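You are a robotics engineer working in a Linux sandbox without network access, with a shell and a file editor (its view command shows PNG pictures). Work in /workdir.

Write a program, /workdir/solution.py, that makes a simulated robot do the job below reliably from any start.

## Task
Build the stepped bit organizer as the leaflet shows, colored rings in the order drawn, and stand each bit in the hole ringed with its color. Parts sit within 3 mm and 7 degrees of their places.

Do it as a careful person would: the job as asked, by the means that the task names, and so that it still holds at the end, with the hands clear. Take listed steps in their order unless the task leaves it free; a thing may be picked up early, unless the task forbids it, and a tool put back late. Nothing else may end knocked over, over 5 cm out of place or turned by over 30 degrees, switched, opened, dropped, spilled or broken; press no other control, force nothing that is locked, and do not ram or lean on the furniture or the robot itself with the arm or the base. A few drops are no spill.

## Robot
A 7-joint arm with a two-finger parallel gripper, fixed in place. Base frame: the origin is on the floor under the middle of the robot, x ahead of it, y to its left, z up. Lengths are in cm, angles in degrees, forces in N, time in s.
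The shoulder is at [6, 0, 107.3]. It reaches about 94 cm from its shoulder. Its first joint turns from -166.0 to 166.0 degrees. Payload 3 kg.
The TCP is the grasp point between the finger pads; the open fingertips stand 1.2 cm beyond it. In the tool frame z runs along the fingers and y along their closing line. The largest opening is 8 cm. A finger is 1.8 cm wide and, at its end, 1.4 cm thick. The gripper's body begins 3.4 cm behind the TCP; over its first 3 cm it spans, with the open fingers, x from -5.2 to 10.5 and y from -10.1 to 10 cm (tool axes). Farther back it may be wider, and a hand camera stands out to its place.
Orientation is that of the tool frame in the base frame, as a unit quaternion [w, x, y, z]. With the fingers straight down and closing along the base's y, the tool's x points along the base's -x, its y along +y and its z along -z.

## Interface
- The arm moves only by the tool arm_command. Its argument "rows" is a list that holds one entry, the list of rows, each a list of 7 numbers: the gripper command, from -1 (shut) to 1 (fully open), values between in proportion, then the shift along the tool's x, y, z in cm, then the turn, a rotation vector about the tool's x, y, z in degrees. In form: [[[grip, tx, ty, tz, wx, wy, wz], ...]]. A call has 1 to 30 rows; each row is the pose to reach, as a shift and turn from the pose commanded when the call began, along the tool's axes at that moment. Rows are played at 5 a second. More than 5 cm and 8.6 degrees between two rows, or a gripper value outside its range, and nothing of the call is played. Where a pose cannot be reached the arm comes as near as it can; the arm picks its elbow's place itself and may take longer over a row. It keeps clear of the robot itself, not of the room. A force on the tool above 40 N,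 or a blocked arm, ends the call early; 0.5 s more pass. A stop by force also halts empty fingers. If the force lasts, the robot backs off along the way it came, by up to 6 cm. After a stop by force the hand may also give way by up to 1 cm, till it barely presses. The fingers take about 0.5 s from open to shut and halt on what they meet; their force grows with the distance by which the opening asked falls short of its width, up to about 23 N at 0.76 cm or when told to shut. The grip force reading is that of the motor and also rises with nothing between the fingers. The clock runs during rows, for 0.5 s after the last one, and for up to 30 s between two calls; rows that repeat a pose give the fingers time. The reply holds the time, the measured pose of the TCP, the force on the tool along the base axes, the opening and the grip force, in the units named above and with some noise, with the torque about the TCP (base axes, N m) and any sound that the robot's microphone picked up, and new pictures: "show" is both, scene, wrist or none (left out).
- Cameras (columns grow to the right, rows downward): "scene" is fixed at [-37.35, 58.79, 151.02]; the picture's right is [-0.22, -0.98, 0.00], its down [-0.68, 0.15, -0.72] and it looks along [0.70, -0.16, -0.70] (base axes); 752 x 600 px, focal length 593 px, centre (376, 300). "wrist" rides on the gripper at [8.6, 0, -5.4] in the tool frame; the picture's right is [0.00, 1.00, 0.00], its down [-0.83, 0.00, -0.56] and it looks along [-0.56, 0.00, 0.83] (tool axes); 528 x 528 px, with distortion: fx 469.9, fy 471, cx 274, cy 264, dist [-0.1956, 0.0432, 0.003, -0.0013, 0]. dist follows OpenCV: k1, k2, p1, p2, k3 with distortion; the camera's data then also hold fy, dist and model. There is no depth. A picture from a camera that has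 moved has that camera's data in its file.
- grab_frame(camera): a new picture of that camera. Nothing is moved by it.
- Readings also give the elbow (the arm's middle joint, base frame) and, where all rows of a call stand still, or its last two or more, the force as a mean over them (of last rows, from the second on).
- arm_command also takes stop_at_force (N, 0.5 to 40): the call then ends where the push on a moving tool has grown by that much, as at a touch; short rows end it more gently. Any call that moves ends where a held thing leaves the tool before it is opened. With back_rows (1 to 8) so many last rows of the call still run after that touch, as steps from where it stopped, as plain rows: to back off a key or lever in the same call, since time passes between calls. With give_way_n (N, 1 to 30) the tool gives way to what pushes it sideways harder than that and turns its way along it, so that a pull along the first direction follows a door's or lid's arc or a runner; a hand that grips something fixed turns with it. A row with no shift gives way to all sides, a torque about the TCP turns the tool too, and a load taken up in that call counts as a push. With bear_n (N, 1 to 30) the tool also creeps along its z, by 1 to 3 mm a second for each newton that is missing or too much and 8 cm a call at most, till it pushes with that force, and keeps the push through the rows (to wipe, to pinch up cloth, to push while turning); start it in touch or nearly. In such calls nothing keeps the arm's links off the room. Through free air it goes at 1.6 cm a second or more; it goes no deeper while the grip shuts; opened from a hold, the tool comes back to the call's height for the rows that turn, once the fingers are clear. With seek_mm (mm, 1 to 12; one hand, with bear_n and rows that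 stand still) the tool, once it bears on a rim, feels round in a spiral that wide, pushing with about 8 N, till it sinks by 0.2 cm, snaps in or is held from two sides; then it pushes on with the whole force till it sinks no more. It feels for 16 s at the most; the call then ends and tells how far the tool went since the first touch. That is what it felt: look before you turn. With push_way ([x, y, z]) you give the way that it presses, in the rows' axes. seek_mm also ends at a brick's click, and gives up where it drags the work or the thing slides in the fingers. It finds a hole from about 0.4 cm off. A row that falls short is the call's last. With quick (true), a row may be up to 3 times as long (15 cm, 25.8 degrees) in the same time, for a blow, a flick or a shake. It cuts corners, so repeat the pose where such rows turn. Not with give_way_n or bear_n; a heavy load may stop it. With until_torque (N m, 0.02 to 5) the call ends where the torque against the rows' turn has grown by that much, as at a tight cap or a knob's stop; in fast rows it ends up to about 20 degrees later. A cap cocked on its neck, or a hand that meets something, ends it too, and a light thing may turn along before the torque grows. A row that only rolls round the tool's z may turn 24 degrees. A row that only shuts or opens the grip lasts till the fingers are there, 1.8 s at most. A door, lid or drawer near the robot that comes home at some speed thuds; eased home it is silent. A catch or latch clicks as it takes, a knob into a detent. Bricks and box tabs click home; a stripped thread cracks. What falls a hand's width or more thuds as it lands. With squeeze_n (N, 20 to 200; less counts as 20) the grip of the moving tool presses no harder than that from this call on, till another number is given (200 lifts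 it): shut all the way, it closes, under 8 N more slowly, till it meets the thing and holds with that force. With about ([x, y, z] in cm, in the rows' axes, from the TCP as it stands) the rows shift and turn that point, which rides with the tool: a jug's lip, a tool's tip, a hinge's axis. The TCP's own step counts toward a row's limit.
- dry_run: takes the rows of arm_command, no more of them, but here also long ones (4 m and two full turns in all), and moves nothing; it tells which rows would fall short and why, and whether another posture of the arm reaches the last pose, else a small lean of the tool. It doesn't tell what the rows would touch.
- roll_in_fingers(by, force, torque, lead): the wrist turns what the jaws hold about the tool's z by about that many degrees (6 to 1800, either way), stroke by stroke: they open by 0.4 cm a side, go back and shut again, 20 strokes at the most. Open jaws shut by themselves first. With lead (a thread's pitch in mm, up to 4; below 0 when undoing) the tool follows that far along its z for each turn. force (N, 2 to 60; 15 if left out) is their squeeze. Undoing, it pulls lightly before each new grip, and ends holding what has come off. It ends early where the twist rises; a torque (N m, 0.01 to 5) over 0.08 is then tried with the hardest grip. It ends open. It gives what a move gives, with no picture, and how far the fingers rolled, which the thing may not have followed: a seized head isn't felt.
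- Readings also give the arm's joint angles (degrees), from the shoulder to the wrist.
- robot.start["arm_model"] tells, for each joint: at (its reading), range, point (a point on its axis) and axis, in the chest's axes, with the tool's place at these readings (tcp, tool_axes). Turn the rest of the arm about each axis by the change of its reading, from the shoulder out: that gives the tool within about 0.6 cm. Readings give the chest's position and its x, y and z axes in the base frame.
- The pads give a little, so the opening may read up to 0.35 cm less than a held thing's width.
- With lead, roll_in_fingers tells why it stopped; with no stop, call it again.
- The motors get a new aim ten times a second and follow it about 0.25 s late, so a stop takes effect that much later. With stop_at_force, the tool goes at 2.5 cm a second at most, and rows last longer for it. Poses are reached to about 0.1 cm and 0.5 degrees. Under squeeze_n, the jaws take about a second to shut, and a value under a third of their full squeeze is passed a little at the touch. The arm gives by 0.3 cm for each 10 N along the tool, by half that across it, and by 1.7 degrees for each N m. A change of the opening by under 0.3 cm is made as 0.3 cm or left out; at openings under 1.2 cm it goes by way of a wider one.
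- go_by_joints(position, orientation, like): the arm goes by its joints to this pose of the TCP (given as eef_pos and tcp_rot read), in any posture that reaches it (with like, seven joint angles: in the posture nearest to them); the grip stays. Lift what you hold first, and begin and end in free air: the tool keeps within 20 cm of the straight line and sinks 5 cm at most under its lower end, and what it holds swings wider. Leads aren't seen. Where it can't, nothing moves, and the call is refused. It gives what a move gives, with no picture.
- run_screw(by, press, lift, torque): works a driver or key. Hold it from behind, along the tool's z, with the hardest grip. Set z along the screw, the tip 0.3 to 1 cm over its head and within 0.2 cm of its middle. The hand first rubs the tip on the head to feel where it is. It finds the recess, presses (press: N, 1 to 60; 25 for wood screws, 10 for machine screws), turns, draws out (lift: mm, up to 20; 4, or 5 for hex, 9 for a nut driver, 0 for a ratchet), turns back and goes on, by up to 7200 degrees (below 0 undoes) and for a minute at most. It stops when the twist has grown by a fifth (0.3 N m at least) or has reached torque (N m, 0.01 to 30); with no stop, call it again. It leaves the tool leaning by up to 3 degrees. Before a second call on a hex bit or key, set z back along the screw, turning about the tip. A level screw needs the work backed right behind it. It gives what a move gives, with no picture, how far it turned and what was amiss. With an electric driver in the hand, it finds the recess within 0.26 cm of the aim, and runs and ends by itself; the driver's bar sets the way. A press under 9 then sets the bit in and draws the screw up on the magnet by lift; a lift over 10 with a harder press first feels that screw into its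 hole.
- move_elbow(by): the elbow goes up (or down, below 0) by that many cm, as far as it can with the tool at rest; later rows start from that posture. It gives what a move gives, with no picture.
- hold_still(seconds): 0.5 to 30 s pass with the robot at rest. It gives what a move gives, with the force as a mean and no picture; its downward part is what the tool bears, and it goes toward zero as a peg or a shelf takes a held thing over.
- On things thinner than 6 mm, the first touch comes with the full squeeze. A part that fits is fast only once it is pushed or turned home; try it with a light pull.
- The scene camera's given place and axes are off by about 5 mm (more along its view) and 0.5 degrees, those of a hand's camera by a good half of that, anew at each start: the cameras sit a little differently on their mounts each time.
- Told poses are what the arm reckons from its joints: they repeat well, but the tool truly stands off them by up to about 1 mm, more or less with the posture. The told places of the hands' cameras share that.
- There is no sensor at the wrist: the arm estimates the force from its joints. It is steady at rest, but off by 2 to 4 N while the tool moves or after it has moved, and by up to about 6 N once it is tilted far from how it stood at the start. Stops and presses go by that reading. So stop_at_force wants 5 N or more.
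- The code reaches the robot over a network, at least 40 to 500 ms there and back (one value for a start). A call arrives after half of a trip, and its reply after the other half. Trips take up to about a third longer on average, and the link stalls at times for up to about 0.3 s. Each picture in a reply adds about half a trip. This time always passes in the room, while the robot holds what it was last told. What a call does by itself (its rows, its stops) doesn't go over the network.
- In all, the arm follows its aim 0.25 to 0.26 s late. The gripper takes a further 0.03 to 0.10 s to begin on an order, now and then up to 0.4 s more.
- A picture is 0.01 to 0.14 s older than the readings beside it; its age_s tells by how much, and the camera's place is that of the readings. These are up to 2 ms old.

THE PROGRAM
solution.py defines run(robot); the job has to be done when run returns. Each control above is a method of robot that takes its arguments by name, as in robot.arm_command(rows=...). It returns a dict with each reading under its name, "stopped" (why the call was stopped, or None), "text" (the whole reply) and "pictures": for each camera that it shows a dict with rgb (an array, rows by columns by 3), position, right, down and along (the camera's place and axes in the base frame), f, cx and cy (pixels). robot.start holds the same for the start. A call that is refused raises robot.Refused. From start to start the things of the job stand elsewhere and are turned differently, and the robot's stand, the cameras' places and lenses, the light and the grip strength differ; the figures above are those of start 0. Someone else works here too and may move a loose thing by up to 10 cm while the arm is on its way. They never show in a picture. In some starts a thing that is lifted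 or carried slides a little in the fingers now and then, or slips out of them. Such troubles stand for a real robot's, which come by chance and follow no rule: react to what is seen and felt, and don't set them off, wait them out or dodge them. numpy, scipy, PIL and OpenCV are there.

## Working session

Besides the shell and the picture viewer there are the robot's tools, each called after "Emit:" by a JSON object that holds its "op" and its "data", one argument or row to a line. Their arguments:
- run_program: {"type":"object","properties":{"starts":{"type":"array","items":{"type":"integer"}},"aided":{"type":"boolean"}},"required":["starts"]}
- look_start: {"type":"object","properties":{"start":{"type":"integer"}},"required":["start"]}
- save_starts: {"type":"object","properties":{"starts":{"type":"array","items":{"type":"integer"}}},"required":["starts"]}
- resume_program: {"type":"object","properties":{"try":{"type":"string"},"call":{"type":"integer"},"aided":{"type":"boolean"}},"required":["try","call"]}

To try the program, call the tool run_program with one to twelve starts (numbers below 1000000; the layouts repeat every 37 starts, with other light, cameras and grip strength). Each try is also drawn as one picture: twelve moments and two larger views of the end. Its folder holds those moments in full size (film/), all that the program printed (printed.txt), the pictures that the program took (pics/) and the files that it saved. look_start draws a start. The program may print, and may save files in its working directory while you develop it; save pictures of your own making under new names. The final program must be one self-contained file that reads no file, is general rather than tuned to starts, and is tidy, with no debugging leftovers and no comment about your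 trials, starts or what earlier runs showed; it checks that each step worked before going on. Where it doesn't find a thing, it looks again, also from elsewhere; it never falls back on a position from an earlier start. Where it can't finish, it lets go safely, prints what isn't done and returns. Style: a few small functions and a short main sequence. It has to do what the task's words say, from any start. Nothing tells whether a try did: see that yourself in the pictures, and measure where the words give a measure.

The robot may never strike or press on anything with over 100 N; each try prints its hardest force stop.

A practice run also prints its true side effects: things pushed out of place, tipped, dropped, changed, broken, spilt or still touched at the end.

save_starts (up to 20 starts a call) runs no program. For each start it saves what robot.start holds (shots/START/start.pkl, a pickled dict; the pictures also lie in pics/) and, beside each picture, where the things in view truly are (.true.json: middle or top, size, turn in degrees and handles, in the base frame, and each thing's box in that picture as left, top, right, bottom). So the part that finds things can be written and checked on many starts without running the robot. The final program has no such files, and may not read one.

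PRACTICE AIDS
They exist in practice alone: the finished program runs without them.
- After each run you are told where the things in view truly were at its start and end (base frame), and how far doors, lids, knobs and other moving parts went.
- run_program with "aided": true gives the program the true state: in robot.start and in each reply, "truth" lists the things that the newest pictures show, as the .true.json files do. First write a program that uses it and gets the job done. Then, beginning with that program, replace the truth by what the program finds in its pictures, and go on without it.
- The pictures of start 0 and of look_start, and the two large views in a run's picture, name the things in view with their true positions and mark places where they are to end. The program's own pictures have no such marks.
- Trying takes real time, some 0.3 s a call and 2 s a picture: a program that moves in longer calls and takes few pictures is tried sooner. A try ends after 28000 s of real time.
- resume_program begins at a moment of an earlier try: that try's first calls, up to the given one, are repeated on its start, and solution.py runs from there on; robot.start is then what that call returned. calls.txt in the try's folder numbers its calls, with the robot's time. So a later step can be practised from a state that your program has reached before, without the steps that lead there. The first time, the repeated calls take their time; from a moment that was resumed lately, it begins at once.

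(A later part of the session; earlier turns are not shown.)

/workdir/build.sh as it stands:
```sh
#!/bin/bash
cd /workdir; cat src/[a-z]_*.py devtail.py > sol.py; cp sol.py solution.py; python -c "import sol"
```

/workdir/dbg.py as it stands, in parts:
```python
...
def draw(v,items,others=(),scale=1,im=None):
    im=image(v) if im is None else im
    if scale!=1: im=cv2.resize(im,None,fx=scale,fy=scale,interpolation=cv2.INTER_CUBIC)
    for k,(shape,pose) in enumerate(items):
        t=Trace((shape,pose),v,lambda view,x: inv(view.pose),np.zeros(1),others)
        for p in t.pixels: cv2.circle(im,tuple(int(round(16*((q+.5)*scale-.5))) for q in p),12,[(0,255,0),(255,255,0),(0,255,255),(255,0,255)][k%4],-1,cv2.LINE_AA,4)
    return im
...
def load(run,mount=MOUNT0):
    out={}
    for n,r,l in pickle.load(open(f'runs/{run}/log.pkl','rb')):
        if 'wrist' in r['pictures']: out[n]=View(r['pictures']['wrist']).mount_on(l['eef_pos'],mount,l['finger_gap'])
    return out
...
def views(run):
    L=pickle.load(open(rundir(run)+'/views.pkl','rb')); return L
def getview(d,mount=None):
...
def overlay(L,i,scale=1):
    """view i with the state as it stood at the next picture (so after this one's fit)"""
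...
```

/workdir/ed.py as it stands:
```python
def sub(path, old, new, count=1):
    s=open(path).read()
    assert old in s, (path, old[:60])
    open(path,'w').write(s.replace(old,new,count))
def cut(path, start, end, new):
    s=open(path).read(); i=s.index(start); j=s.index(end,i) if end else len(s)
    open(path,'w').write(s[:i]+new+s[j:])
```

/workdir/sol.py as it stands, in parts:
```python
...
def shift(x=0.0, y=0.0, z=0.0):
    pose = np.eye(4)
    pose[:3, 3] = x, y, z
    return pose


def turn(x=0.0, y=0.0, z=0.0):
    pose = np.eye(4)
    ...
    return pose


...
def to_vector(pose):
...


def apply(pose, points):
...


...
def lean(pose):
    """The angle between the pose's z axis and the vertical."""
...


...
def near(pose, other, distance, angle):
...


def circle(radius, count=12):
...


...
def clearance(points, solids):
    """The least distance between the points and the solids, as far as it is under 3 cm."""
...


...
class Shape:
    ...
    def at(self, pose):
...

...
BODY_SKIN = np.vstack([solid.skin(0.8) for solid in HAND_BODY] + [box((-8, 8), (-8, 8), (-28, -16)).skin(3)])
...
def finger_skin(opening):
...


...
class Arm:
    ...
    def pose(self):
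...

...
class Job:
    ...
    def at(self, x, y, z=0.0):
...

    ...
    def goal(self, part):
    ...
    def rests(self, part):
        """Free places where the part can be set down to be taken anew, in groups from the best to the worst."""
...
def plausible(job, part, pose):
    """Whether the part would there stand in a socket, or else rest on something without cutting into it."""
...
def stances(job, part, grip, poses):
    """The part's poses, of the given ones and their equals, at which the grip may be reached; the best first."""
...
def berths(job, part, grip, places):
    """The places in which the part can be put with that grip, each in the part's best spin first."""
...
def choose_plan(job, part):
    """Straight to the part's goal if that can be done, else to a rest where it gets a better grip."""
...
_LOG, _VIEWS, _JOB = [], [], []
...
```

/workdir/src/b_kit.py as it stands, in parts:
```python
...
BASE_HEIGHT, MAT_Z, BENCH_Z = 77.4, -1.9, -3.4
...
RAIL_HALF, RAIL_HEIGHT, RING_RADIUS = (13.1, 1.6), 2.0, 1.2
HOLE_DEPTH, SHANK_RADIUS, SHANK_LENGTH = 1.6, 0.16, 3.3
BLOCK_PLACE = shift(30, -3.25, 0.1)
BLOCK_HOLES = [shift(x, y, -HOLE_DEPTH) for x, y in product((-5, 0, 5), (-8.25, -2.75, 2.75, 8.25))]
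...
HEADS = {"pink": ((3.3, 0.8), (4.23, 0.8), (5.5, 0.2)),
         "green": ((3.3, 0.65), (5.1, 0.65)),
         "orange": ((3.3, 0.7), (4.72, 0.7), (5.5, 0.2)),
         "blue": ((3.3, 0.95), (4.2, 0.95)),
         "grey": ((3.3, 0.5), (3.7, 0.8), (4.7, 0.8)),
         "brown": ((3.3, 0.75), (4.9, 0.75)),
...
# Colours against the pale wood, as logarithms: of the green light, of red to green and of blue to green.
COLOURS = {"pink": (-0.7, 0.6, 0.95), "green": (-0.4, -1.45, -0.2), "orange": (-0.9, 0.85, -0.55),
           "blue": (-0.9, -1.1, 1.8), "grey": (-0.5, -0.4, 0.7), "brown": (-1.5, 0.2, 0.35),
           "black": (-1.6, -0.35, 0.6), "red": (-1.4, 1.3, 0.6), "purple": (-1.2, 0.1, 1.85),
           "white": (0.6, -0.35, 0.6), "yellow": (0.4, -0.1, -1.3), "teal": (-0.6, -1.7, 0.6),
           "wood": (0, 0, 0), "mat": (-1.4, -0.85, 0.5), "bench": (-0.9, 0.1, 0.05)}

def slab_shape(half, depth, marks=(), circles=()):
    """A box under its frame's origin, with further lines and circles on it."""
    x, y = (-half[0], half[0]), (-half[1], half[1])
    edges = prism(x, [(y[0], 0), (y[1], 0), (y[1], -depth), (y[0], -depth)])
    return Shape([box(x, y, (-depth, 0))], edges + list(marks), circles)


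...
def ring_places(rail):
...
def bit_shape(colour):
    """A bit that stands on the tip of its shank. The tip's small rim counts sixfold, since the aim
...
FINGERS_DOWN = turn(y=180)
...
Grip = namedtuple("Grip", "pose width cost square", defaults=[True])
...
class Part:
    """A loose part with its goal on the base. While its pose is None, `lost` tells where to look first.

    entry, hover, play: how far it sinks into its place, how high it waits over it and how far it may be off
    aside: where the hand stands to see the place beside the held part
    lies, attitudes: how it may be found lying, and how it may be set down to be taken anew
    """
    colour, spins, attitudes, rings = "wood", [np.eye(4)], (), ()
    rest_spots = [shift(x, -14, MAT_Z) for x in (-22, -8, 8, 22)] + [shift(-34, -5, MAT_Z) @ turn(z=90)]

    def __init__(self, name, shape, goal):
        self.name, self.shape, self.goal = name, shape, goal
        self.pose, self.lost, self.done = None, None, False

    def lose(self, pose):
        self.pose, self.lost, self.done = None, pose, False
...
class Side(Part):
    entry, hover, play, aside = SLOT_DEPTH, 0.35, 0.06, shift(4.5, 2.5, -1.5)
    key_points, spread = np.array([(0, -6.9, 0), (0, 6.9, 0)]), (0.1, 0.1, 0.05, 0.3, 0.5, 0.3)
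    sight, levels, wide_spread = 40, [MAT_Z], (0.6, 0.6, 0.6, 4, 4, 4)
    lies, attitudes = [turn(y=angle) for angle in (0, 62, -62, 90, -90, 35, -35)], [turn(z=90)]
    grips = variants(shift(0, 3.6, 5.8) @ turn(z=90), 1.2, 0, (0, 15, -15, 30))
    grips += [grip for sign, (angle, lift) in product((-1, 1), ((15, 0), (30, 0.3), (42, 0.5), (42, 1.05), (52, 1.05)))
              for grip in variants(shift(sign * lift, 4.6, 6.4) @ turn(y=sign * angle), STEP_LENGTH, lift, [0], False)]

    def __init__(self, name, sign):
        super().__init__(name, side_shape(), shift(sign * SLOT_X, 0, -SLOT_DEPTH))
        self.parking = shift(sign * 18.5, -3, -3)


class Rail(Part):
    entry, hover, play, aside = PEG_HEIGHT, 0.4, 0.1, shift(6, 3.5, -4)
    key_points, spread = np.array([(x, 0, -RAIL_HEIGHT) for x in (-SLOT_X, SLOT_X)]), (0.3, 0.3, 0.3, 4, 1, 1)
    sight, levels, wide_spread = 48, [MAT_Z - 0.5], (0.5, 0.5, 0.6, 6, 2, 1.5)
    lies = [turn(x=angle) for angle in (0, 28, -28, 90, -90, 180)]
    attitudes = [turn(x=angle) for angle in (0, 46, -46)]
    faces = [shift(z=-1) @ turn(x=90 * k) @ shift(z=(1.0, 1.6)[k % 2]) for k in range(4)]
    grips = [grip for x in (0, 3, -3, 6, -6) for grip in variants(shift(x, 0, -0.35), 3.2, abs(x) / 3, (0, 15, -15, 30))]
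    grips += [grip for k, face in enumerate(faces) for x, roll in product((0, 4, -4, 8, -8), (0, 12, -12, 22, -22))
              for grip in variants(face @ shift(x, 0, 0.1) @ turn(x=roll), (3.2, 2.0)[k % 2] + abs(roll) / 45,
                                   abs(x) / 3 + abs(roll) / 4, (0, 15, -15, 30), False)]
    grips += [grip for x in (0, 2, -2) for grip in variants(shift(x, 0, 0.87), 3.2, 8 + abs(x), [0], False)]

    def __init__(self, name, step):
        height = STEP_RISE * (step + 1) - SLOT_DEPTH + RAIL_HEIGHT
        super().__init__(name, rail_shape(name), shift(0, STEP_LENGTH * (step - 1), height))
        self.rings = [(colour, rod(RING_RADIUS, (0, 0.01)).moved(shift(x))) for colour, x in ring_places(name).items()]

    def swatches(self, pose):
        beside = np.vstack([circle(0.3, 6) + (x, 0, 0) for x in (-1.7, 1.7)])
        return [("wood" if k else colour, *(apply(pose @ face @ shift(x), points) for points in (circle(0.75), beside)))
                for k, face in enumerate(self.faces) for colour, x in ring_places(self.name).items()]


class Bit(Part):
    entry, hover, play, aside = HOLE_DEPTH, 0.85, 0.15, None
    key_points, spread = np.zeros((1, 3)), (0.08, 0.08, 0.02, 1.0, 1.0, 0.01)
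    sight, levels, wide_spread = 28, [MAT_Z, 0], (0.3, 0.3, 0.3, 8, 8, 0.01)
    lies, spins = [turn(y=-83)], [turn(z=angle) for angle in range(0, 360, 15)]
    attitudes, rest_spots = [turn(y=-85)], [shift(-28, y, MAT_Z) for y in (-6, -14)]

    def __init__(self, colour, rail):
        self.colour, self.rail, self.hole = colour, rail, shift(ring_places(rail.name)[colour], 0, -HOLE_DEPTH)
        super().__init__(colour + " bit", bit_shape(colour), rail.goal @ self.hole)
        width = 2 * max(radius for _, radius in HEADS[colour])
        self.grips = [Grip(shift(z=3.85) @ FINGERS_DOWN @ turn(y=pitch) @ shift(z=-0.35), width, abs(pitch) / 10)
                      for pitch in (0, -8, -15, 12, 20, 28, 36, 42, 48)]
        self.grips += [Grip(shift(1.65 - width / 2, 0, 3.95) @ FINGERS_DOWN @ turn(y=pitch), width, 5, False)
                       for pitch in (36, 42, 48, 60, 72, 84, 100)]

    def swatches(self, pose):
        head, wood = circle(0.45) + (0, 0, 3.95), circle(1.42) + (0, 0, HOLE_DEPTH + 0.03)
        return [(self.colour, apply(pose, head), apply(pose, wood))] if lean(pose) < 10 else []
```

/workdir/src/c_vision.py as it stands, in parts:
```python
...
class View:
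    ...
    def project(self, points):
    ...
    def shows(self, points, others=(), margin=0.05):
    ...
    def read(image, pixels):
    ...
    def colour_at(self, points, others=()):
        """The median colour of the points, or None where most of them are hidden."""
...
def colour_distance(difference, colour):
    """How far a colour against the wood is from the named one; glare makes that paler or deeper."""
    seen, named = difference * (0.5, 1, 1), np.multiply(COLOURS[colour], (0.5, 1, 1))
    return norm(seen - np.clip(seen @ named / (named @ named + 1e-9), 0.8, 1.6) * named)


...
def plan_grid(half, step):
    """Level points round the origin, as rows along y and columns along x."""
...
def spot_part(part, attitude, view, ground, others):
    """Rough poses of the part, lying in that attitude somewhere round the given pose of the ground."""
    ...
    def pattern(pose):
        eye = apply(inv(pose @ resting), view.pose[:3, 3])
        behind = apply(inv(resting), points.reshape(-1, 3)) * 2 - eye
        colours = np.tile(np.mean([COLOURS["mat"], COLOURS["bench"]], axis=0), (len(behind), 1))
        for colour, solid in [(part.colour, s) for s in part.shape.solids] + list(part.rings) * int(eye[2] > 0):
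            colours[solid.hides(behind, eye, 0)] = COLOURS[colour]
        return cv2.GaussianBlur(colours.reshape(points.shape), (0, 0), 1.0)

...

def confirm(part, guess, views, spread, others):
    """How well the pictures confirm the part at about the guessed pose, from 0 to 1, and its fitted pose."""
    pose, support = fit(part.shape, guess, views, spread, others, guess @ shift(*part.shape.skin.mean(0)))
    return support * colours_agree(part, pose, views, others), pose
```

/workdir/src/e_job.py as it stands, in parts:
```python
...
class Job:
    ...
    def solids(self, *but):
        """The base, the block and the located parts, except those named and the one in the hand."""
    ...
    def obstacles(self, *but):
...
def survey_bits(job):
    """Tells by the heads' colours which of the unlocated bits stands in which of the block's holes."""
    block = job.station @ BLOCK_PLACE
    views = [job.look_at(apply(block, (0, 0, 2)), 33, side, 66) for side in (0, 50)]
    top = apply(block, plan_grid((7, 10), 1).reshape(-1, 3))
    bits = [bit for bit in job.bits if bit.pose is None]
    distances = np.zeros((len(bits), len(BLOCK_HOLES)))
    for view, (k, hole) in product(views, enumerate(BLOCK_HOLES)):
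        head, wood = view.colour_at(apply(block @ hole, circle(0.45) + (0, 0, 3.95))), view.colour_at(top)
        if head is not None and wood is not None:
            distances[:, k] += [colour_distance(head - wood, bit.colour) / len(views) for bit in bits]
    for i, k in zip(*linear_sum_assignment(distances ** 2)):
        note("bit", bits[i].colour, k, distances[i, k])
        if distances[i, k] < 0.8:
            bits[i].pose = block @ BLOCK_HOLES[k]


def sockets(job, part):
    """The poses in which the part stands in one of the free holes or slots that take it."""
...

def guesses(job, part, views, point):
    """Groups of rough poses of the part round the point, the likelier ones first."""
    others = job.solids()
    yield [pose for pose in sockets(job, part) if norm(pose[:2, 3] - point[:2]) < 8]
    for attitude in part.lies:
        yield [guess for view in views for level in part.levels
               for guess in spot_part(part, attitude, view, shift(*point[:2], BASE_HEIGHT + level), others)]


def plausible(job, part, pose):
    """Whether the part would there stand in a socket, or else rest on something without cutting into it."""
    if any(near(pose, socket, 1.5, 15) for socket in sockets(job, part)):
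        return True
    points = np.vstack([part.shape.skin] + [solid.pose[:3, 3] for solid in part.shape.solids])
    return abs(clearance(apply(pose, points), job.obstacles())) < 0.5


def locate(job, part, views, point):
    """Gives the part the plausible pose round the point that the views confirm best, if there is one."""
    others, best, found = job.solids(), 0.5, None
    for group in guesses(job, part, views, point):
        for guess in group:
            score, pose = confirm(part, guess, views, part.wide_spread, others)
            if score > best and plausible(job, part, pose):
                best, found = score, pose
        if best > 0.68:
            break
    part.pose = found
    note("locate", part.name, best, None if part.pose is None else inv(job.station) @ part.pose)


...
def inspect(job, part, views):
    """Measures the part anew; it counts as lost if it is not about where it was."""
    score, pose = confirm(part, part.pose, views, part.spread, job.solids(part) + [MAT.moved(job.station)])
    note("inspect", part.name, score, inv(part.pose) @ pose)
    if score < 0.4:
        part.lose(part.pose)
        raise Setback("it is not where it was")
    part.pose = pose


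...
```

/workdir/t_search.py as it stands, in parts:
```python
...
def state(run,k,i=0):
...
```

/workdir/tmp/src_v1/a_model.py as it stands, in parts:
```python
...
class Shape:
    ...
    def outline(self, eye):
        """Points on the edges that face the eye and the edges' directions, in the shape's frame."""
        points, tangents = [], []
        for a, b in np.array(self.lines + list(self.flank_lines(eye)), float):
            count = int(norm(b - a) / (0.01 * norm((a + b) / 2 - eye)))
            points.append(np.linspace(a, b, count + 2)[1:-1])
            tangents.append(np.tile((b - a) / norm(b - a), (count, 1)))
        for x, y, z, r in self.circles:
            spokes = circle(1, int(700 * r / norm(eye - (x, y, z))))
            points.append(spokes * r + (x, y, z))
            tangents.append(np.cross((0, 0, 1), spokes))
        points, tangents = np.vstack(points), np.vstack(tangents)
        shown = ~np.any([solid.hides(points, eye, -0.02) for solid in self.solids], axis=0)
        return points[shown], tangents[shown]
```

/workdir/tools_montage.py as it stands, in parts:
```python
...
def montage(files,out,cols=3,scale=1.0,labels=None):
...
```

View /workdir/tmp/m.png

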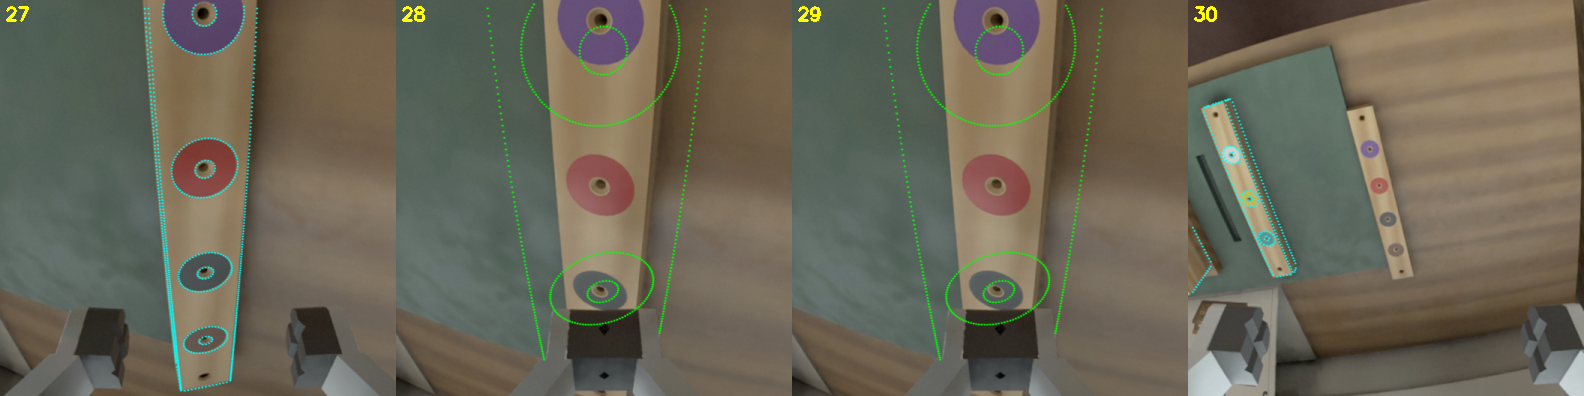

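```bash
cd /workdir; cat shots/*/pics/*.true.json | grep -o '"name": "[^"]*"' | sort | uniq -c | sort -rn | tail -12; grep -n "SETBACK\|locate" runs/019_start9/notes.txt | head -8| cut -c1-170; grep -n "SETBACK\|locate" runs/019_start10/notes.txt | head -9| cut -c1-170;  grep -n "SETBACK\|locate" runs/019_start32/notes.txt | head -6| cut -c1-170; cat > tmp/a.py <<'E'
import sys; sys.path.insert(0,'/workdir')
from t_search import *
L=views('runs/019_start9'); ims=[overlay(L,i) for i in (7,8)]
L=views('runs/019_start30'); k=[int(l.split()[1][1:]) for l in open('runs/019_start30/notes.txt') if ' review ' in l][0]; ims+=[overlay(L,i) for i in (k-1,k)]
L=views('runs/019_start10'); k=[int(l.split()[1][1:]) for l in open('runs/019_start10/notes.txt') if 'locate pink' in l][0]; ims+=[overlay(L,i) for i in (k-1,k)]
montage(ims,'/workdir/tmp/m.png',3,1)
E
python tmp/a.py
```

```text
     78 "name": "red flap sander"
     78 "name": "purple abrasive buff"
     78 "name": "pink cone stone"
     78 "name": "orange bullet stone"
     78 "name": "grey cup stone"
     78 "name": "green barrel stone"
     78 "name": "five hole rail"
     78 "name": "brown coarse drum"
     78 "name": "blue wheel stone"
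     78 "name": "black fine drum"
     76 "name": "four hole rail"
      2 "name": "three hole rail"
14:50s v8 locate five hole rail 0.84 [-30.49  -3.     0.15   0.14  -0.07  89.99]
15:50s v8 locate four hole rail 0.86 [-46.77  -0.86  -0.5    0.32  -3.89   8.64]
16:50s v8 locate three hole rail 0.78 [-24.19  -3.     0.16  -0.31  -0.62  90.  ]
43:146s v21 SETBACK install five hole rail stopped in row 6: the held thing left the tool; the commanded pose is now the measured one [ -30.53   -3.07    2.94 -127.21  12
44:159s v24 locate five hole rail 0.79 [-30.59  -3.04   0.1   -0.84  -1.02  90.07]
57:198s v30 SETBACK install four hole rail no grip reaches it [  0.03  -4.65   8.37  -0.02 179.85  -0.1 ]
58:201s v31 SETBACK install four hole rail no grip reaches it [  0.03  -4.65   8.38  -0.02 179.85  -0.1 ]
59:203s v32 SETBACK install four hole rail no grip reaches it [  0.03  -4.65   8.37  -0.02 179.85  -0.1 ]
14:47s v8 locate five hole rail 0.87 [-30.47  -3.01   0.14  -0.26  -0.27  89.98]
15:47s v8 locate four hole rail 0.82 [-43.95  -6.17  -0.32  -7.01  -3.29 130.59]
16:47s v8 locate three hole rail 0.75 [-24.17  -3.01   0.14  -0.29  -0.45  89.99]
54:163s v27 SETBACK install four hole rail it is not where it was [ -44.48   -6.32    5.01 -160.98   73.95   -8.49]
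55:175s v30 locate four hole rail 0.79 [-49.35  -3.41  -1.42   0.15   0.17 128.17]
160:489s v79 SETBACK install pink bit stopped in row 8: the held thing left the tool; the commanded pose is now the measured one [  22.46   -1.3    11.95 -126.98  126.69 
161:500s v82 locate pink bit 0.52 [  15.34   -3.73   -0.49 -115.43  -38.53  -98.32]
162:500s v82 SETBACK install pink bit no grip reaches it [  24.15   -5.88   16.98  143.58 -100.58   10.4 ]
164:509s v84 SETBACK install green bit it is not where it was [  34.97  -11.49    8.19  127.19 -127.22    0.07]
14:51s v8 locate five hole rail 0.87 [-30.48  -3.     0.1   -0.24  -0.27  89.96]
15:51s v8 locate four hole rail 0.80 [-43.84   3.66  -1.81  70.57 -68.49 -67.7 ]
16:51s v8 locate three hole rail 0.75 [-24.17  -3.     0.1    0.46   0.34  89.97]
64:209s v32 SETBACK install four hole rail it is not where it was [   7.99  -19.03    5.15    0.71 -166.68  -67.65]
65:223s v35 locate four hole rail 0.84 [   8.11  -15.44    0.12   -0.03    2.71 -179.36]
180:590s v89 SETBACK install green bit it is not where it was [  34.98  -11.53    8.23 -127.18  127.14    0.31]
```

View /workdir/tmp/m.png

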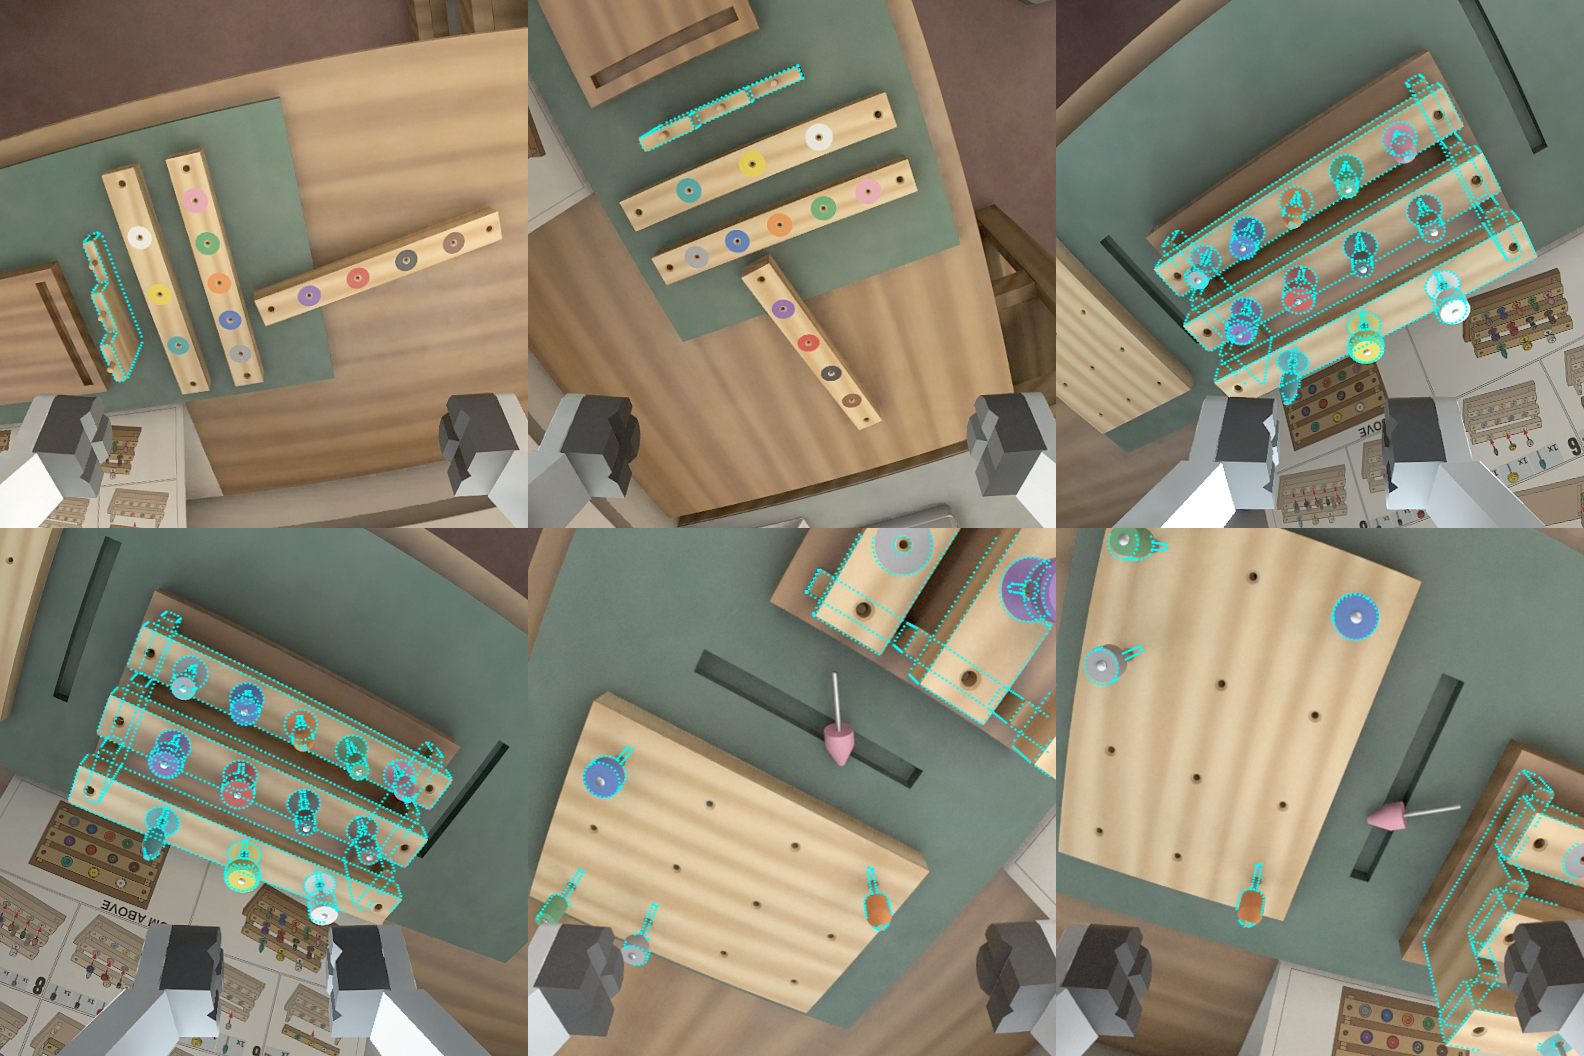

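```bash
cd /workdir; python - <<'E'
from ed import *
cut('src/b_kit.py','COLOURS = {','def slab_shape','''COLOURS = {"pink": (-0.8, 0.65, 0.85), "green": (-0.2, -1.45, -0.15), "orange": (-0.9, 0.85, -0.55),
           "blue": (-0.7, -1.1, 1.8), "grey": (-0.2, -0.4, 0.7), "brown": (-1.2, 0.2, 0.35),
           "black": (-1.5, -0.4, 0.7), "red": (-1.2, 1.35, 0.55), "purple": (-0.9, 0.1, 1.8),
           "white": (0.8, -0.4, 0.6), "yellow": (0.6, -0.1, -1.3), "teal": (-0.8, -1.55, 0.55),
           "wood": (0, 0, 0), "mat": (-1.4, -0.85, 0.5), "bench": (-0.9, 0.1, 0.05)}


''')
cut('src/b_kit.py','class Bit(Part):',None,'''class Bit(Part):
    entry, hover, play, aside = HOLE_DEPTH, 0.85, 0.15, None
    key_points, spread = np.zeros((1, 3)), (0.12, 0.12, 0.02, 1.0, 1.0, 0.01)
    sight, wide_spread = 28, (0.3, 0.3, 0.3, 9, 9, 0.01)
    spins = [turn(z=angle) for angle in range(0, 360, 15)]
    lies = [turn(z=heading) @ turn(y=-tilt) for tilt, step in ((90, 24), (120, 30), (60, 36), (150, 60), (180, 360))
            for heading in range(0, 360, step)]
    attitudes = [turn(y=-90), turn(y=-115)]
    rest_spots = [shift(-28, -8, MAT_Z) @ turn(z=angle) for angle in (0, 45, 90, 135)]

    def __init__(self, colour, rail):
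        self.colour, self.rail, self.hole = colour, rail, shift(ring_places(rail.name)[colour], 0, -HOLE_DEPTH)
        super().__init__(colour + " bit", bit_shape(colour), rail.goal @ self.hole)
        heights, radii = np.transpose(HEADS[colour][::-1])
        self.crown = circle(0.45) + (0, 0, np.interp(0.45, radii[:2], heights[:2]) if radii[0] < 0.45 else heights[0])
        head, width = shift(z=HEAD_MIDDLE), 2 * max(radii)
        self.grips = [Grip(head @ FINGERS_DOWN @ turn(y=pitch) @ shift(z=-0.35), width, abs(pitch) / 10)
                      for pitch in (0, -8, -15, 12, 20, 28, 36, 42, 48)]
        self.grips += [Grip(head @ FINGERS_DOWN @ turn(y=pitch) @ shift(z=-back), width, 5 + 4 * back)
                       for pitch in (60, 66, 72, 80, 90, 105, 120, 140, -90, -105, -120, -140, -160)
                       for back in (0.35, 0.6, 0.8, 0.95)]

    def swatches(self, pose):
        wood = circle(1.42) + (0, 0, HOLE_DEPTH + 0.03)
        return [(self.colour, apply(pose, self.crown), apply(pose, wood))] if lean(pose) < 10 else []
''')
sub('src/b_kit.py','HOLE_DEPTH, SHANK_RADIUS, SHANK_LENGTH = 1.6, 0.16, 3.3','HOLE_DEPTH, SHANK_RADIUS, SHANK_LENGTH, HEAD_MIDDLE = 1.6, 0.16, 3.3, 3.85')
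sub('src/c_vision.py','''    seen, named = difference * (0.5, 1, 1), np.multiply(COLOURS[colour], (0.5, 1, 1))
    return norm(seen - np.clip(seen @ named / (named @ named + 1e-9), 0.8, 1.6) * named)''',
'''    seen, named = difference * (0.4, 1, 1), np.multiply(COLOURS[colour], (0.4, 1, 1))
    return norm(seen - np.multiply.outer(np.clip(seen @ named / (named @ named + 1e-9), 0.8, 1.6), named), axis=-1)''')
sub('src/c_vision.py','''def confirm(''','''def spot_heads(colour, views, point, mat, others):
    """Points round the given one at which the views agree on a blob of that colour, the best first.
    The points on the mat give the white balance."""
    level = plan_grid((14, 14), 0.35).reshape(-1, 3) + (*point[:2], BASE_HEIGHT)
    points = np.vstack([level + (0, 0, z) for z in np.arange(BENCH_Z + 0.6, 9.5, 0.4)])
    scores = np.ones(len(points))
    for view in views:
        shown = mat[view.shows(mat, others)]
        wood = np.median(view.read(view.colours, view.project(shown)), axis=0) - COLOURS["mat"] if len(shown) else 0
        alike = np.exp(-(colour_distance(view.colours - wood, colour) / 0.5) ** 2).astype(np.float32)
        blobs = np.maximum(cv2.GaussianBlur(alike, (0, 0), 5) - cv2.GaussianBlur(alike, (0, 0), 18), 0)
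        scores *= np.concatenate([view.read(blobs, view.project(layer)) for layer in points.reshape(-1, *level.shape)])
    heads = []
    for head in points[np.argsort(-scores)[:min((scores > 0.003).sum(), 1500)]]:
        if len(heads) < 5 and all(norm(head - other) > 1.5 for other in heads) and 0.3 < clearance(head[None], others) < 1.6:
            heads.append(head)
    return heads


def confirm(''')
cut('src/e_job.py','def guesses(','def plausible','''def guesses(job, part, views, point):
    """Groups of rough poses of the part round the point, the likelier ones first."""
    yield [pose for pose in sockets(job, part) if norm(pose[:2, 3] - point[:2]) < 8]
    if isinstance(part, Bit):
        mat = apply(job.station, plan_grid((38, 14), 1.0).reshape(-1, 3) + (0, -5, MAT_Z + 0.2))
        for head in spot_heads(part.colour, views, point, mat, job.obstacles()):
            yield [shift(*head) @ attitude @ shift(z=-HEAD_MIDDLE) for attitude in part.lies]
    else:
        ground, others = shift(*point[:2], BASE_HEIGHT + part.level), job.solids()
        for attitude in part.lies:
            yield [guess for view in views for guess in spot_part(part, attitude, view, ground, others)]


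''')
sub('src/b_kit.py','sight, levels, wide_spread = 40, [MAT_Z],','sight, level, wide_spread = 40, MAT_Z,')
sub('src/b_kit.py','sight, levels, wide_spread = 48, [MAT_Z - 0.5],','sight, level, wide_spread = 48, MAT_Z - 0.5,')
sub('src/e_job.py','''    for view, (k, hole) in product(views, enumerate(BLOCK_HOLES)):
        head, wood = view.colour_at(apply(block @ hole, circle(0.45) + (0, 0, 3.95))), view.colour_at(top)
        if head is not None and wood is not None:
            distances[:, k] += [colour_distance(head - wood, bit.colour) / len(views) for bit in bits]''',
'''    for view, (i, bit), (k, hole) in product(views, enumerate(bits), enumerate(BLOCK_HOLES)):
        head, wood = view.colour_at(apply(block @ hole, bit.crown)), view.colour_at(top)
        if head is not None and wood is not None:
            distances[i, k] += colour_distance(head - wood, bit.colour) / len(views)''')
E
./build.sh; cat > t_bits.py <<'E'
from t_search import *
CASES=[('runs/018_start25',25,'white',56),('runs/018_start25',25,'teal',79),('runs/018_start25',25,'brown',85),('runs/018_start25',25,'black',103),('runs/018_start25',25,'green',136),('runs/018_start25',25,'grey',156),('runs/019_start10',10,'pink',82)]
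def setup(run,st,c,k):
    j,L=state(run,k,st); V=[getview(L[i]) for i in (k-1,k)]
    for p in j.parts: p.done=p.pose is not None and norm((p.pose-j.base@p.goal)[:3,3])<0.5
    b=[b for b in j.bits if b.colour==c][0]; b.pose=None
    h=V[1].pose; point=h[:3,3]+h[:3,2]*(h[2,3]-75.5)/-h[2,2]
    j.arm.aim=V[1].hand
    return j,V,b,point
if __name__=='__main__':
    ims=[]; found={}
    for case in CASES:
        j,V,b,point=setup(*case); t=time.time()
        mat = apply(j.station, plan_grid((38, 14), 1.0).reshape(-1, 3) + (0, -5, MAT_Z + 0.2))
        H=spot_heads(b.colour,V,point,mat,j.obstacles()); t1=time.time()
        sol._LOG.clear(); locate(j,b,V,point)
        print(case[2],[apply(inv(j.station),h).round(1).tolist() for h in H],round(t1-t,1),round(time.time()-t1,1),sol._LOG[-1][7:], None if b.pose is None else round(lean(b.pose)))
        found[case]=b.pose
        if b.pose is not None:
            for v in V:
                im=draw(v,[(b.shape,b.pose)],scale=2); c=(2*v.project(apply(b.pose,(0,0,3)))).astype(int); im=cv2.copyMakeBorder(im,130,130,130,130,0); ims.append(im[c[1]:c[1]+260,c[0]:c[0]+260])
    pickle.dump(found,open('tmp/found.pkl','wb'))
    montage(ims,'/workdir/tmp/m.png',6,1)
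E
python t_bits.py
```

```text
white [[24.2, 3.3, 1.2], [24.2, 17.1, 4.0], [11.4, 5.2, 9.2], [12.8, -5.6, 3.6], [12.8, -1.2, 6.0]] 0.3 9.5 locate white bit 0.62 [ 11.44   1.01   7.15 -48.99 -52.64 -82.99] 65
teal [[28.7, -1.2, 1.2], [28.2, 0.3, 0.8], [28.2, -1.7, 2.8], [28.2, 9.7, -0.4], [27.9, 8.5, 0.8]] 0.2 11.7 locate teal bit 0.61 [ 29.71  -4.86   0.72 -58.04 -75.01 -58.95] 89
brown [[30.2, 9.9, -0.8], [30.2, 9.0, 0.4], [30.5, 10.7, -2.4], [26.5, 14.1, -2.4], [23.6, 1.8, 0.8]] 0.1 12.1 locate brown bit 0.54 [ 31.03   6.06   1.09 -79.38 -99.78 -47.18] 121
black [[15.4, -10.1, -0.8], [8.0, -3.7, 4.8], [25.3, -12.1, 1.2], [8.2, -2.5, 3.6], [24.3, -12.6, 2.4]] 0.4 10.5 locate black bit 0.57 [ 15.97 -14.25  -1.42 -61.96 -70.72 -64.49] 88
green [[24.4, -5.9, 0.8]] 0.2 2.8 locate green bit 0.66 [ 25.02 -10.14   0.81 -63.77 -73.31 -62.99] 91
grey [[35.1, -2.8, 1.2], [24.0, 1.9, 1.6], [36.1, -6.3, 0.8], [29.7, -2.8, 0.8], [25.2, -9.7, 1.2]] 0.1 11.9 locate grey bit 0.50 None None
pink [[18.7, -1.5, -0.8], [10.8, 2.4, 5.2], [13.5, 6.2, 0.4], [13.3, -7.5, 0.4], [10.1, 3.2, 4.0]] 0.1 10.6 locate pink bit 0.51 [  15.34   -3.72   -0.45 -115.68  -37.89  -98.15] 99
```

View /workdir/tmp/m.png

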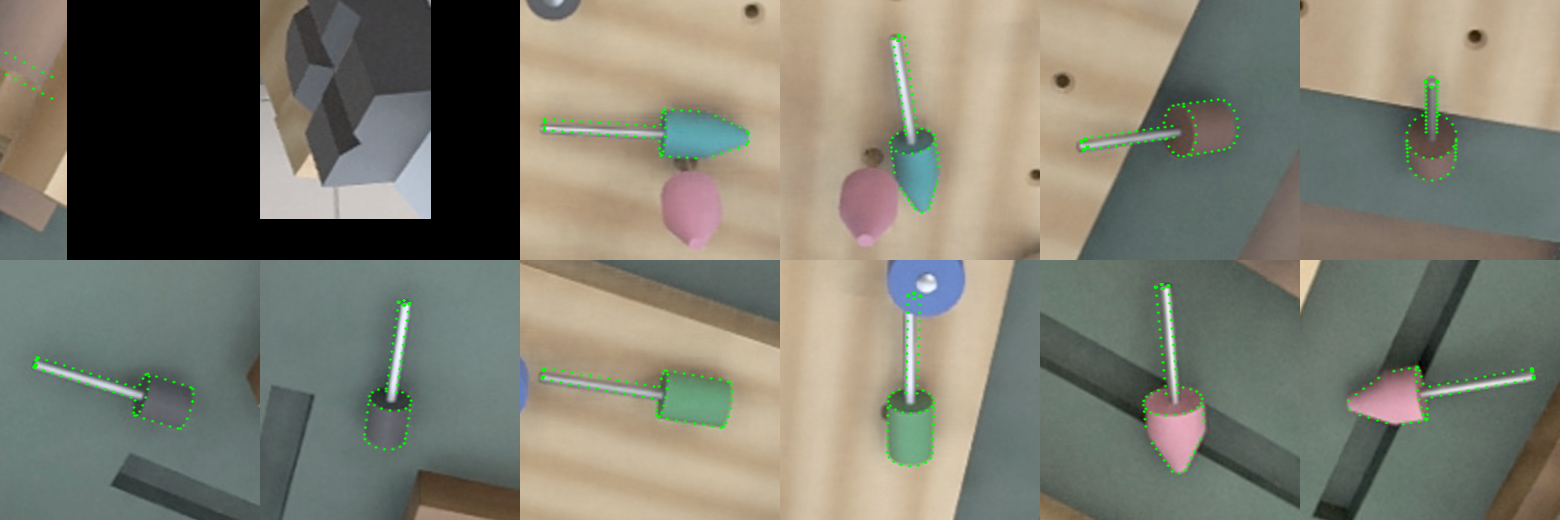

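```bash
cd /workdir; python - <<'E'
from ed import *
sub('src/c_vision.py','''        scores *= np.concatenate([view.read(blobs, view.project(layer)) for layer in points.reshape(-1, *level.shape)])''',
'''        scores *= view.read(blobs, view.project(points).reshape(-1, len(level), 2)).ravel() * view.shows(points)''')
E
./build.sh; cat > tmp/a.py <<'E'
import sys; sys.path.insert(0,'/workdir')
from t_bits import *
for case in CASES:
    j,V,b,point=setup(*case); o=j.solids(); out=[]
    for g in guesses(j,b,V,point):
        R=sorted([(*confirm(b,x,V,b.wide_spread,o),) for x in g],key=lambda e:-e[0])
        if R: out.append(f"{R[0][0]:.2f}{'' if plausible(j,b,R[0][1]) else '!'}/{lean(R[0][1]):.0f}/{max([0]+[r[0] for r in R if not near(r[1]@turn(z=-to_vector(inv(R[0][1])@r[1])[5]),R[0][1],1.0,25)]):.2f}")
    print(case[2],out)
E
python tmp/a.py
```

```text
white ['0.06/8/0.00', '0.60/90/0.41', '0.40!/89/0.39', '0.39/156/0.27', '0.26!/69/0.25', '0.26/151/0.22']
teal ['0.11/5/0.00', '0.61/89/0.33', '0.34/87/0.32', '0.38/149/0.35', '0.17!/154/0.15', '0.25/84/0.23']
brown ['0.20/8/0.08', '0.54/121/0.35', '0.46/121/0.26', '0.26!/136/0.26', '0.23/129/0.23', '0.38/91/0.29']
black ['0.57/88/0.34', '0.35/149/0.31', '0.35/152/0.29', '0.37!/55/0.35', '0.24/92/0.22']
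green ['0.23/7/0.18', '0.66/91/0.42']
grey ['0.20/4/0.19', '0.50/89/0.31', '0.43!/87/0.35', '0.33!/153/0.30', '0.30/141/0.27', '0.24/155/0.24']
pink ['0.11/3/0.10', '0.51/99/0.40', '0.49!/150/0.40', '0.34!/109/0.29', '0.26!/94/0.26', '0.44/139/0.42']
```

```bash
cd /workdir; python - <<'E'
from ed import *
sub('src/a_model.py','''            spokes = circle(1, int(700 * r / norm(eye - (x, y, z))))
''','''            count = int(700 * r / norm(eye - (x, y, z)))
            spokes = circle(1, count if count > 5 else 0)
''')
sub('src/c_vision.py','''    heads = []
    for head in points[np.argsort(-scores)[:min((scores > 0.003).sum(), 1500)]]:
        if len(heads) < 5 and all(norm(head - other) > 1.5 for other in heads) and 0.3 < clearance(head[None], others) < 1.6:
            heads.append(head)
''','''    heads = []
    for k in np.argsort(-scores)[:min((scores > 0.003).sum(), 1500)]:
        head = points[k]
        if len(heads) < 5 and all(norm(head - other) > 2 for other in heads) and 0.3 < clearance(head[None], others) < 1.6:
            heads.append(head); print(round(scores[k], 3), end=" ")
''')
E
./build.sh; python tmp/a.py
```

```text
0.264 0.055 0.054 0.038 0.033 white ['0.06/8/0.00', '0.64/90/0.47', '0.40!/89/0.39', '0.37/156/0.27', '0.28!/86/0.28', '0.16!/62/0.16']
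0.195 0.036 0.033 0.033 0.03 teal ['0.10/4/0.00', '0.64/89/0.39', '0.11!/61/0.09', '0.53!/162/0.30', '0.14/56/0.11', '0.25/123/0.22']
0.298 0.105 0.079 0.068 0.066 brown ['0.20/8/0.08', '0.56/120/0.44', '0.33/147/0.28', '0.27!/119/0.25', '0.17/129/0.16', '0.35/93/0.28']
0.164 0.034 0.023 0.018 0.016 black ['0.57/92/0.40', '0.20/154/0.17', '0.24/96/0.23', '0.37!/55/0.35', '0.23/123/0.23']
0.451 green ['0.23/7/0.18', '0.67/91/0.50']
0.218 0.109 0.082 0.053 0.052 grey ['0.20/4/0.19', '0.52/91/0.32', '0.38!/91/0.35', '0.27/87/0.25', '0.28/91/0.27', '0.25/167/0.21']
0.248 0.007 0.007 0.006 0.004 pink ['0.12/3/0.08', '0.53/103/0.42', '0.40/143/0.26', '0.28!/120/0.25', '0.29!/167/0.25', '0.34/150/0.32']
```

```bash
cd /workdir; python - <<'E'
from ed import *
cut('src/c_vision.py','''    heads = []
    for k in''','def confirm','''    heads = []
    for head in points[np.argsort(-scores)[:min((scores > 0.05).sum(), 1500)]]:
        if all(norm(head - other) > 2 for other in heads) and 0.3 < clearance(head[None], others) < 1.6:
            heads.append(head)
    return heads[:3]


''')
sub('src/e_job.py','others, best, found = job.solids(), 0.5, None','others, best, found = job.solids(), part.proof, None')
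sub('src/e_job.py','if best > 0.68:','if best > 1.3 * part.proof:')
sub('src/e_job.py','if score < 0.4:','if score < 0.75 * part.proof:')
sub('src/b_kit.py','colour, spins, attitudes, rings = "wood", [np.eye(4)], (), ()','proof, spins, rings = 0.5, [np.eye(4)], ()')
sub('src/b_kit.py','sight, wide_spread = 28, (0.3','sight, proof, wide_spread = 26, 0.42, (0.3')
sub('src/c_vision.py','[(part.colour, s) for s in part.shape.solids]','[("wood", solid) for solid in part.shape.solids]')
E
./build.sh; python t_bits.py; cat > t_bits2.py <<'E'
from t_bits import *
found=pickle.load(open('tmp/found.pkl','rb'))
for case in CASES:
    j,V,b,point=setup(*case); b.pose=found[case]; t=time.time()
    try:
        p=choose_plan(j,b); g=p.grip
        print(case[2],'pitch',to_vector(inv(FINGERS_DOWN)@g.pose)[4].round(),'cost',g.cost,'open',round(p.opening,1),'pick lean',round(180-lean(p.source@g.pose)),'place',to_vector(inv(j.station)@p.place.pose).round(1),'put lean',round(180-lean(p.place.pose@g.pose)),round(time.time()-t,1))
    except Setback as e: print(case[2],e,round(time.time()-t,1))
E
python t_bits2.py
```

```text
white [[24.2, 3.3, 1.2], [12.8, -1.2, 6.0], [34.6, -6.1, 3.6]] 0.4 2.9 locate white bit 0.64 [  20.93    0.57    1.11 -107.43  -33.83 -107.22] 90
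teal [[28.7, -1.2, 1.2]] 0.4 2.7 locate teal bit 0.64 [ 29.72  -4.84   0.72 -58.15 -75.13 -58.67] 89
brown [[30.2, 9.9, -0.8], [30.0, 8.7, 0.8], [30.5, 10.7, -2.8]] 0.4 2.8 locate brown bit 0.56 [ 31.03   6.02   1.06 -78.99 -99.19 -47.66] 120
black [[15.4, -10.1, -0.8]] 0.4 2.6 locate black bit 0.57 [ 15.81 -14.3   -1.13 -66.49 -72.81 -64.45] 92
green [[24.4, -5.9, 0.8]] 0.4 2.9 locate green bit 0.67 [ 25.02 -10.14   0.81 -63.94 -73.44 -62.89] 91
grey [[35.1, -2.8, 1.2], [24.0, 1.9, 1.6], [36.1, -6.3, 0.8]] 0.4 7.1 locate grey bit 0.52 [ 36.31  -6.77   0.93 -58.02 -76.47 -57.4 ] 91
pink [[18.7, -1.5, -0.8]] 0.4 2.9 locate pink bit 0.53 [  15.42   -3.71   -0.35 -118.12  -43.29  -96.3 ] 103
white pitch -90.0 cost 6.4 open 3.4 pick lean 0 place [-28.  -10.3  -0.9 -69.3  69.3  69.3] put lean 0 5.6
teal no grip reaches it 6.9
brown pitch -105.0 cost 8.8 open 2.9 pick lean 15 place [-28.  -10.5  -1.2 -69.3  69.3  69.3] put lean 15 1.8
black pitch -90.0 cost 8.2 open 2.7 pick lean 2 place [-28.  -10.4  -1.3 -69.3  69.3  69.3] put lean 0 0.4
green pitch -90.0 cost 8.2 open 2.7 pick lean 1 place [-28.  -10.6  -1.3 -69.3  69.3  69.3] put lean 0 0.4
grey pitch -90.0 cost 7.4 open 3.0 pick lean 1 place [-28.  -10.4  -1.1 -69.3  69.3  69.3] put lean 0 0.3
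pink no grip reaches it 11.6
```

```bash
cd /workdir; cat > tmp/a.py <<'E'
import sys; sys.path.insert(0,'/workdir')
from t_bits import *
found=pickle.load(open('tmp/found.pkl','rb'))
for case in [CASES[i] for i in (3,1,6)]:
    j,V,b,point=setup(*case); b.pose=found[case]; ob=j.obstacles(b); print(case[2])
    for g in b.grips[9:]:
        p=to_vector(inv(FINGERS_DOWN)@g.pose)[4].round()
        if p not in (66,72,80,90,105,-90,-105) or g.cost not in (7.4,8.8): continue
        S=stances(j,b,g,[b.pose]); best=None
        for _,_,P in S:
            h=P@g.pose; c=(round(clearance(apply(h,finger_skin(g.width+0.4)),ob),2),round(clearance(apply(h,BODY_SKIN),ob+b.shape.at(P)),2),round(180-lean(h)))
            if best is None or min(c[0],c[1]-.27)>min(best[0],best[1]-.27): best=c
        T=stances(j,b,g,[j.goal(b).pose]); bt=None
        for _,_,P in T:
            h=P@g.pose; c=(round(clearance(apply(h,finger_skin(g.width+0.7)),ob),2),round(clearance(apply(h,BODY_SKIN),ob+b.shape.at(P)),2))
            if bt is None or min(c[0],c[1]-.2)>min(bt[0],bt[1]-.2): bt=c
        print(' ',p,g.cost,len(S),best,len(T),bt,len(list(berths(j,b,g,j.rests(b)[0]))))
E
python tmp/a.py
```

```text
black
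  66.0 7.4 0 None 17 (np.float64(1.18), np.float64(1.89)) 0
  66.0 8.8 0 None 17 (np.float64(1.33), np.float64(2.03)) 0
  72.0 7.4 0 None 15 (np.float64(1.17), np.float64(1.22)) 0
  72.0 8.8 0 None 15 (np.float64(1.32), np.float64(1.39)) 0
  80.0 7.4 0 None 0 None 0
  80.0 8.8 0 None 0 None 0
  90.0 7.4 0 None 0 None 0
  90.0 8.8 0 None 0 None 0
  105.0 7.4 0 None 0 None 0
  105.0 8.8 0 None 0 None 0
  -90.0 7.4 9 (np.float64(0.03), np.float64(0.16), 2) 0 None 0
  -90.0 8.8 9 (np.float64(0.38), np.float64(0.51), 2) 0 None 0
  -105.0 7.4 9 (np.float64(-0.14), np.float64(-0.31), 13) 0 None 0
  -105.0 8.8 9 (np.float64(0.2), np.float64(0.03), 13) 0 None 0
teal
  66.0 7.4 0 None 14 (np.float64(1.18), np.float64(1.93)) 0
  66.0 8.8 0 None 14 (np.float64(1.33), np.float64(1.7)) 0
  72.0 7.4 0 None 13 (np.float64(1.21), np.float64(1.22)) 0
  72.0 8.8 0 None 13 (np.float64(1.32), np.float64(1.39)) 0
  80.0 7.4 0 None 0 None 0
  80.0 8.8 0 None 0 None 0
  90.0 7.4 0 None 0 None 0
  90.0 8.8 0 None 0 None 0
  105.0 7.4 0 None 0 None 0
  105.0 8.8 0 None 0 None 0
  -90.0 7.4 8 (np.float64(-0.36), np.float64(0.87), 1) 0 None 0
  -90.0 8.8 8 (np.float64(-0.26), np.float64(1.31), 15) 0 None 0
  -105.0 7.4 9 (np.float64(-0.45), np.float64(0.1), 16) 0 None 0
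  -105.0 8.8 9 (np.float64(-0.37), np.float64(0.44), 16) 0 None 0
pink
  66.0 7.4 1 (np.float64(-0.75), np.float64(-3.94), 67) 11 (np.float64(1.18), np.float64(2.79)) 1
  66.0 8.8 1 (np.float64(-0.75), np.float64(-3.99), 67) 11 (np.float64(1.33), np.float64(2.56)) 1
  72.0 7.4 2 (np.float64(-0.75), np.float64(-2.78), 52) 10 (np.float64(1.21), np.float64(2.43)) 1
  72.0 8.8 2 (np.float64(-0.88), np.float64(-2.56), 52) 10 (np.float64(1.32), np.float64(2.12)) 1
  80.0 7.4 4 (np.float64(-0.67), np.float64(-0.67), 26) 0 None 0
  80.0 8.8 4 (np.float64(-0.35), np.float64(-0.36), 26) 0 None 0
  90.0 7.4 5 (np.float64(-0.56), np.float64(-0.33), 17) 0 None 0
  90.0 8.8 5 (np.float64(-0.22), np.float64(-0.29), 17) 0 None 0
  105.0 7.4 7 (np.float64(-0.04), np.float64(-0.74), 4) 0 None 0
  105.0 8.8 7 (np.float64(-0.07), np.float64(-0.71), 12) 0 None 0
  -90.0 7.4 5 (np.float64(-0.56), np.float64(-0.33), 17) 0 None 0
  -90.0 8.8 5 (np.float64(-0.22), np.float64(-0.29), 17) 0 None 0
  -105.0 7.4 7 (np.float64(-0.04), np.float64(-0.74), 4) 0 None 0
  -105.0 8.8 7 (np.float64(-0.07), np.float64(-0.71), 12) 0 None 0
```

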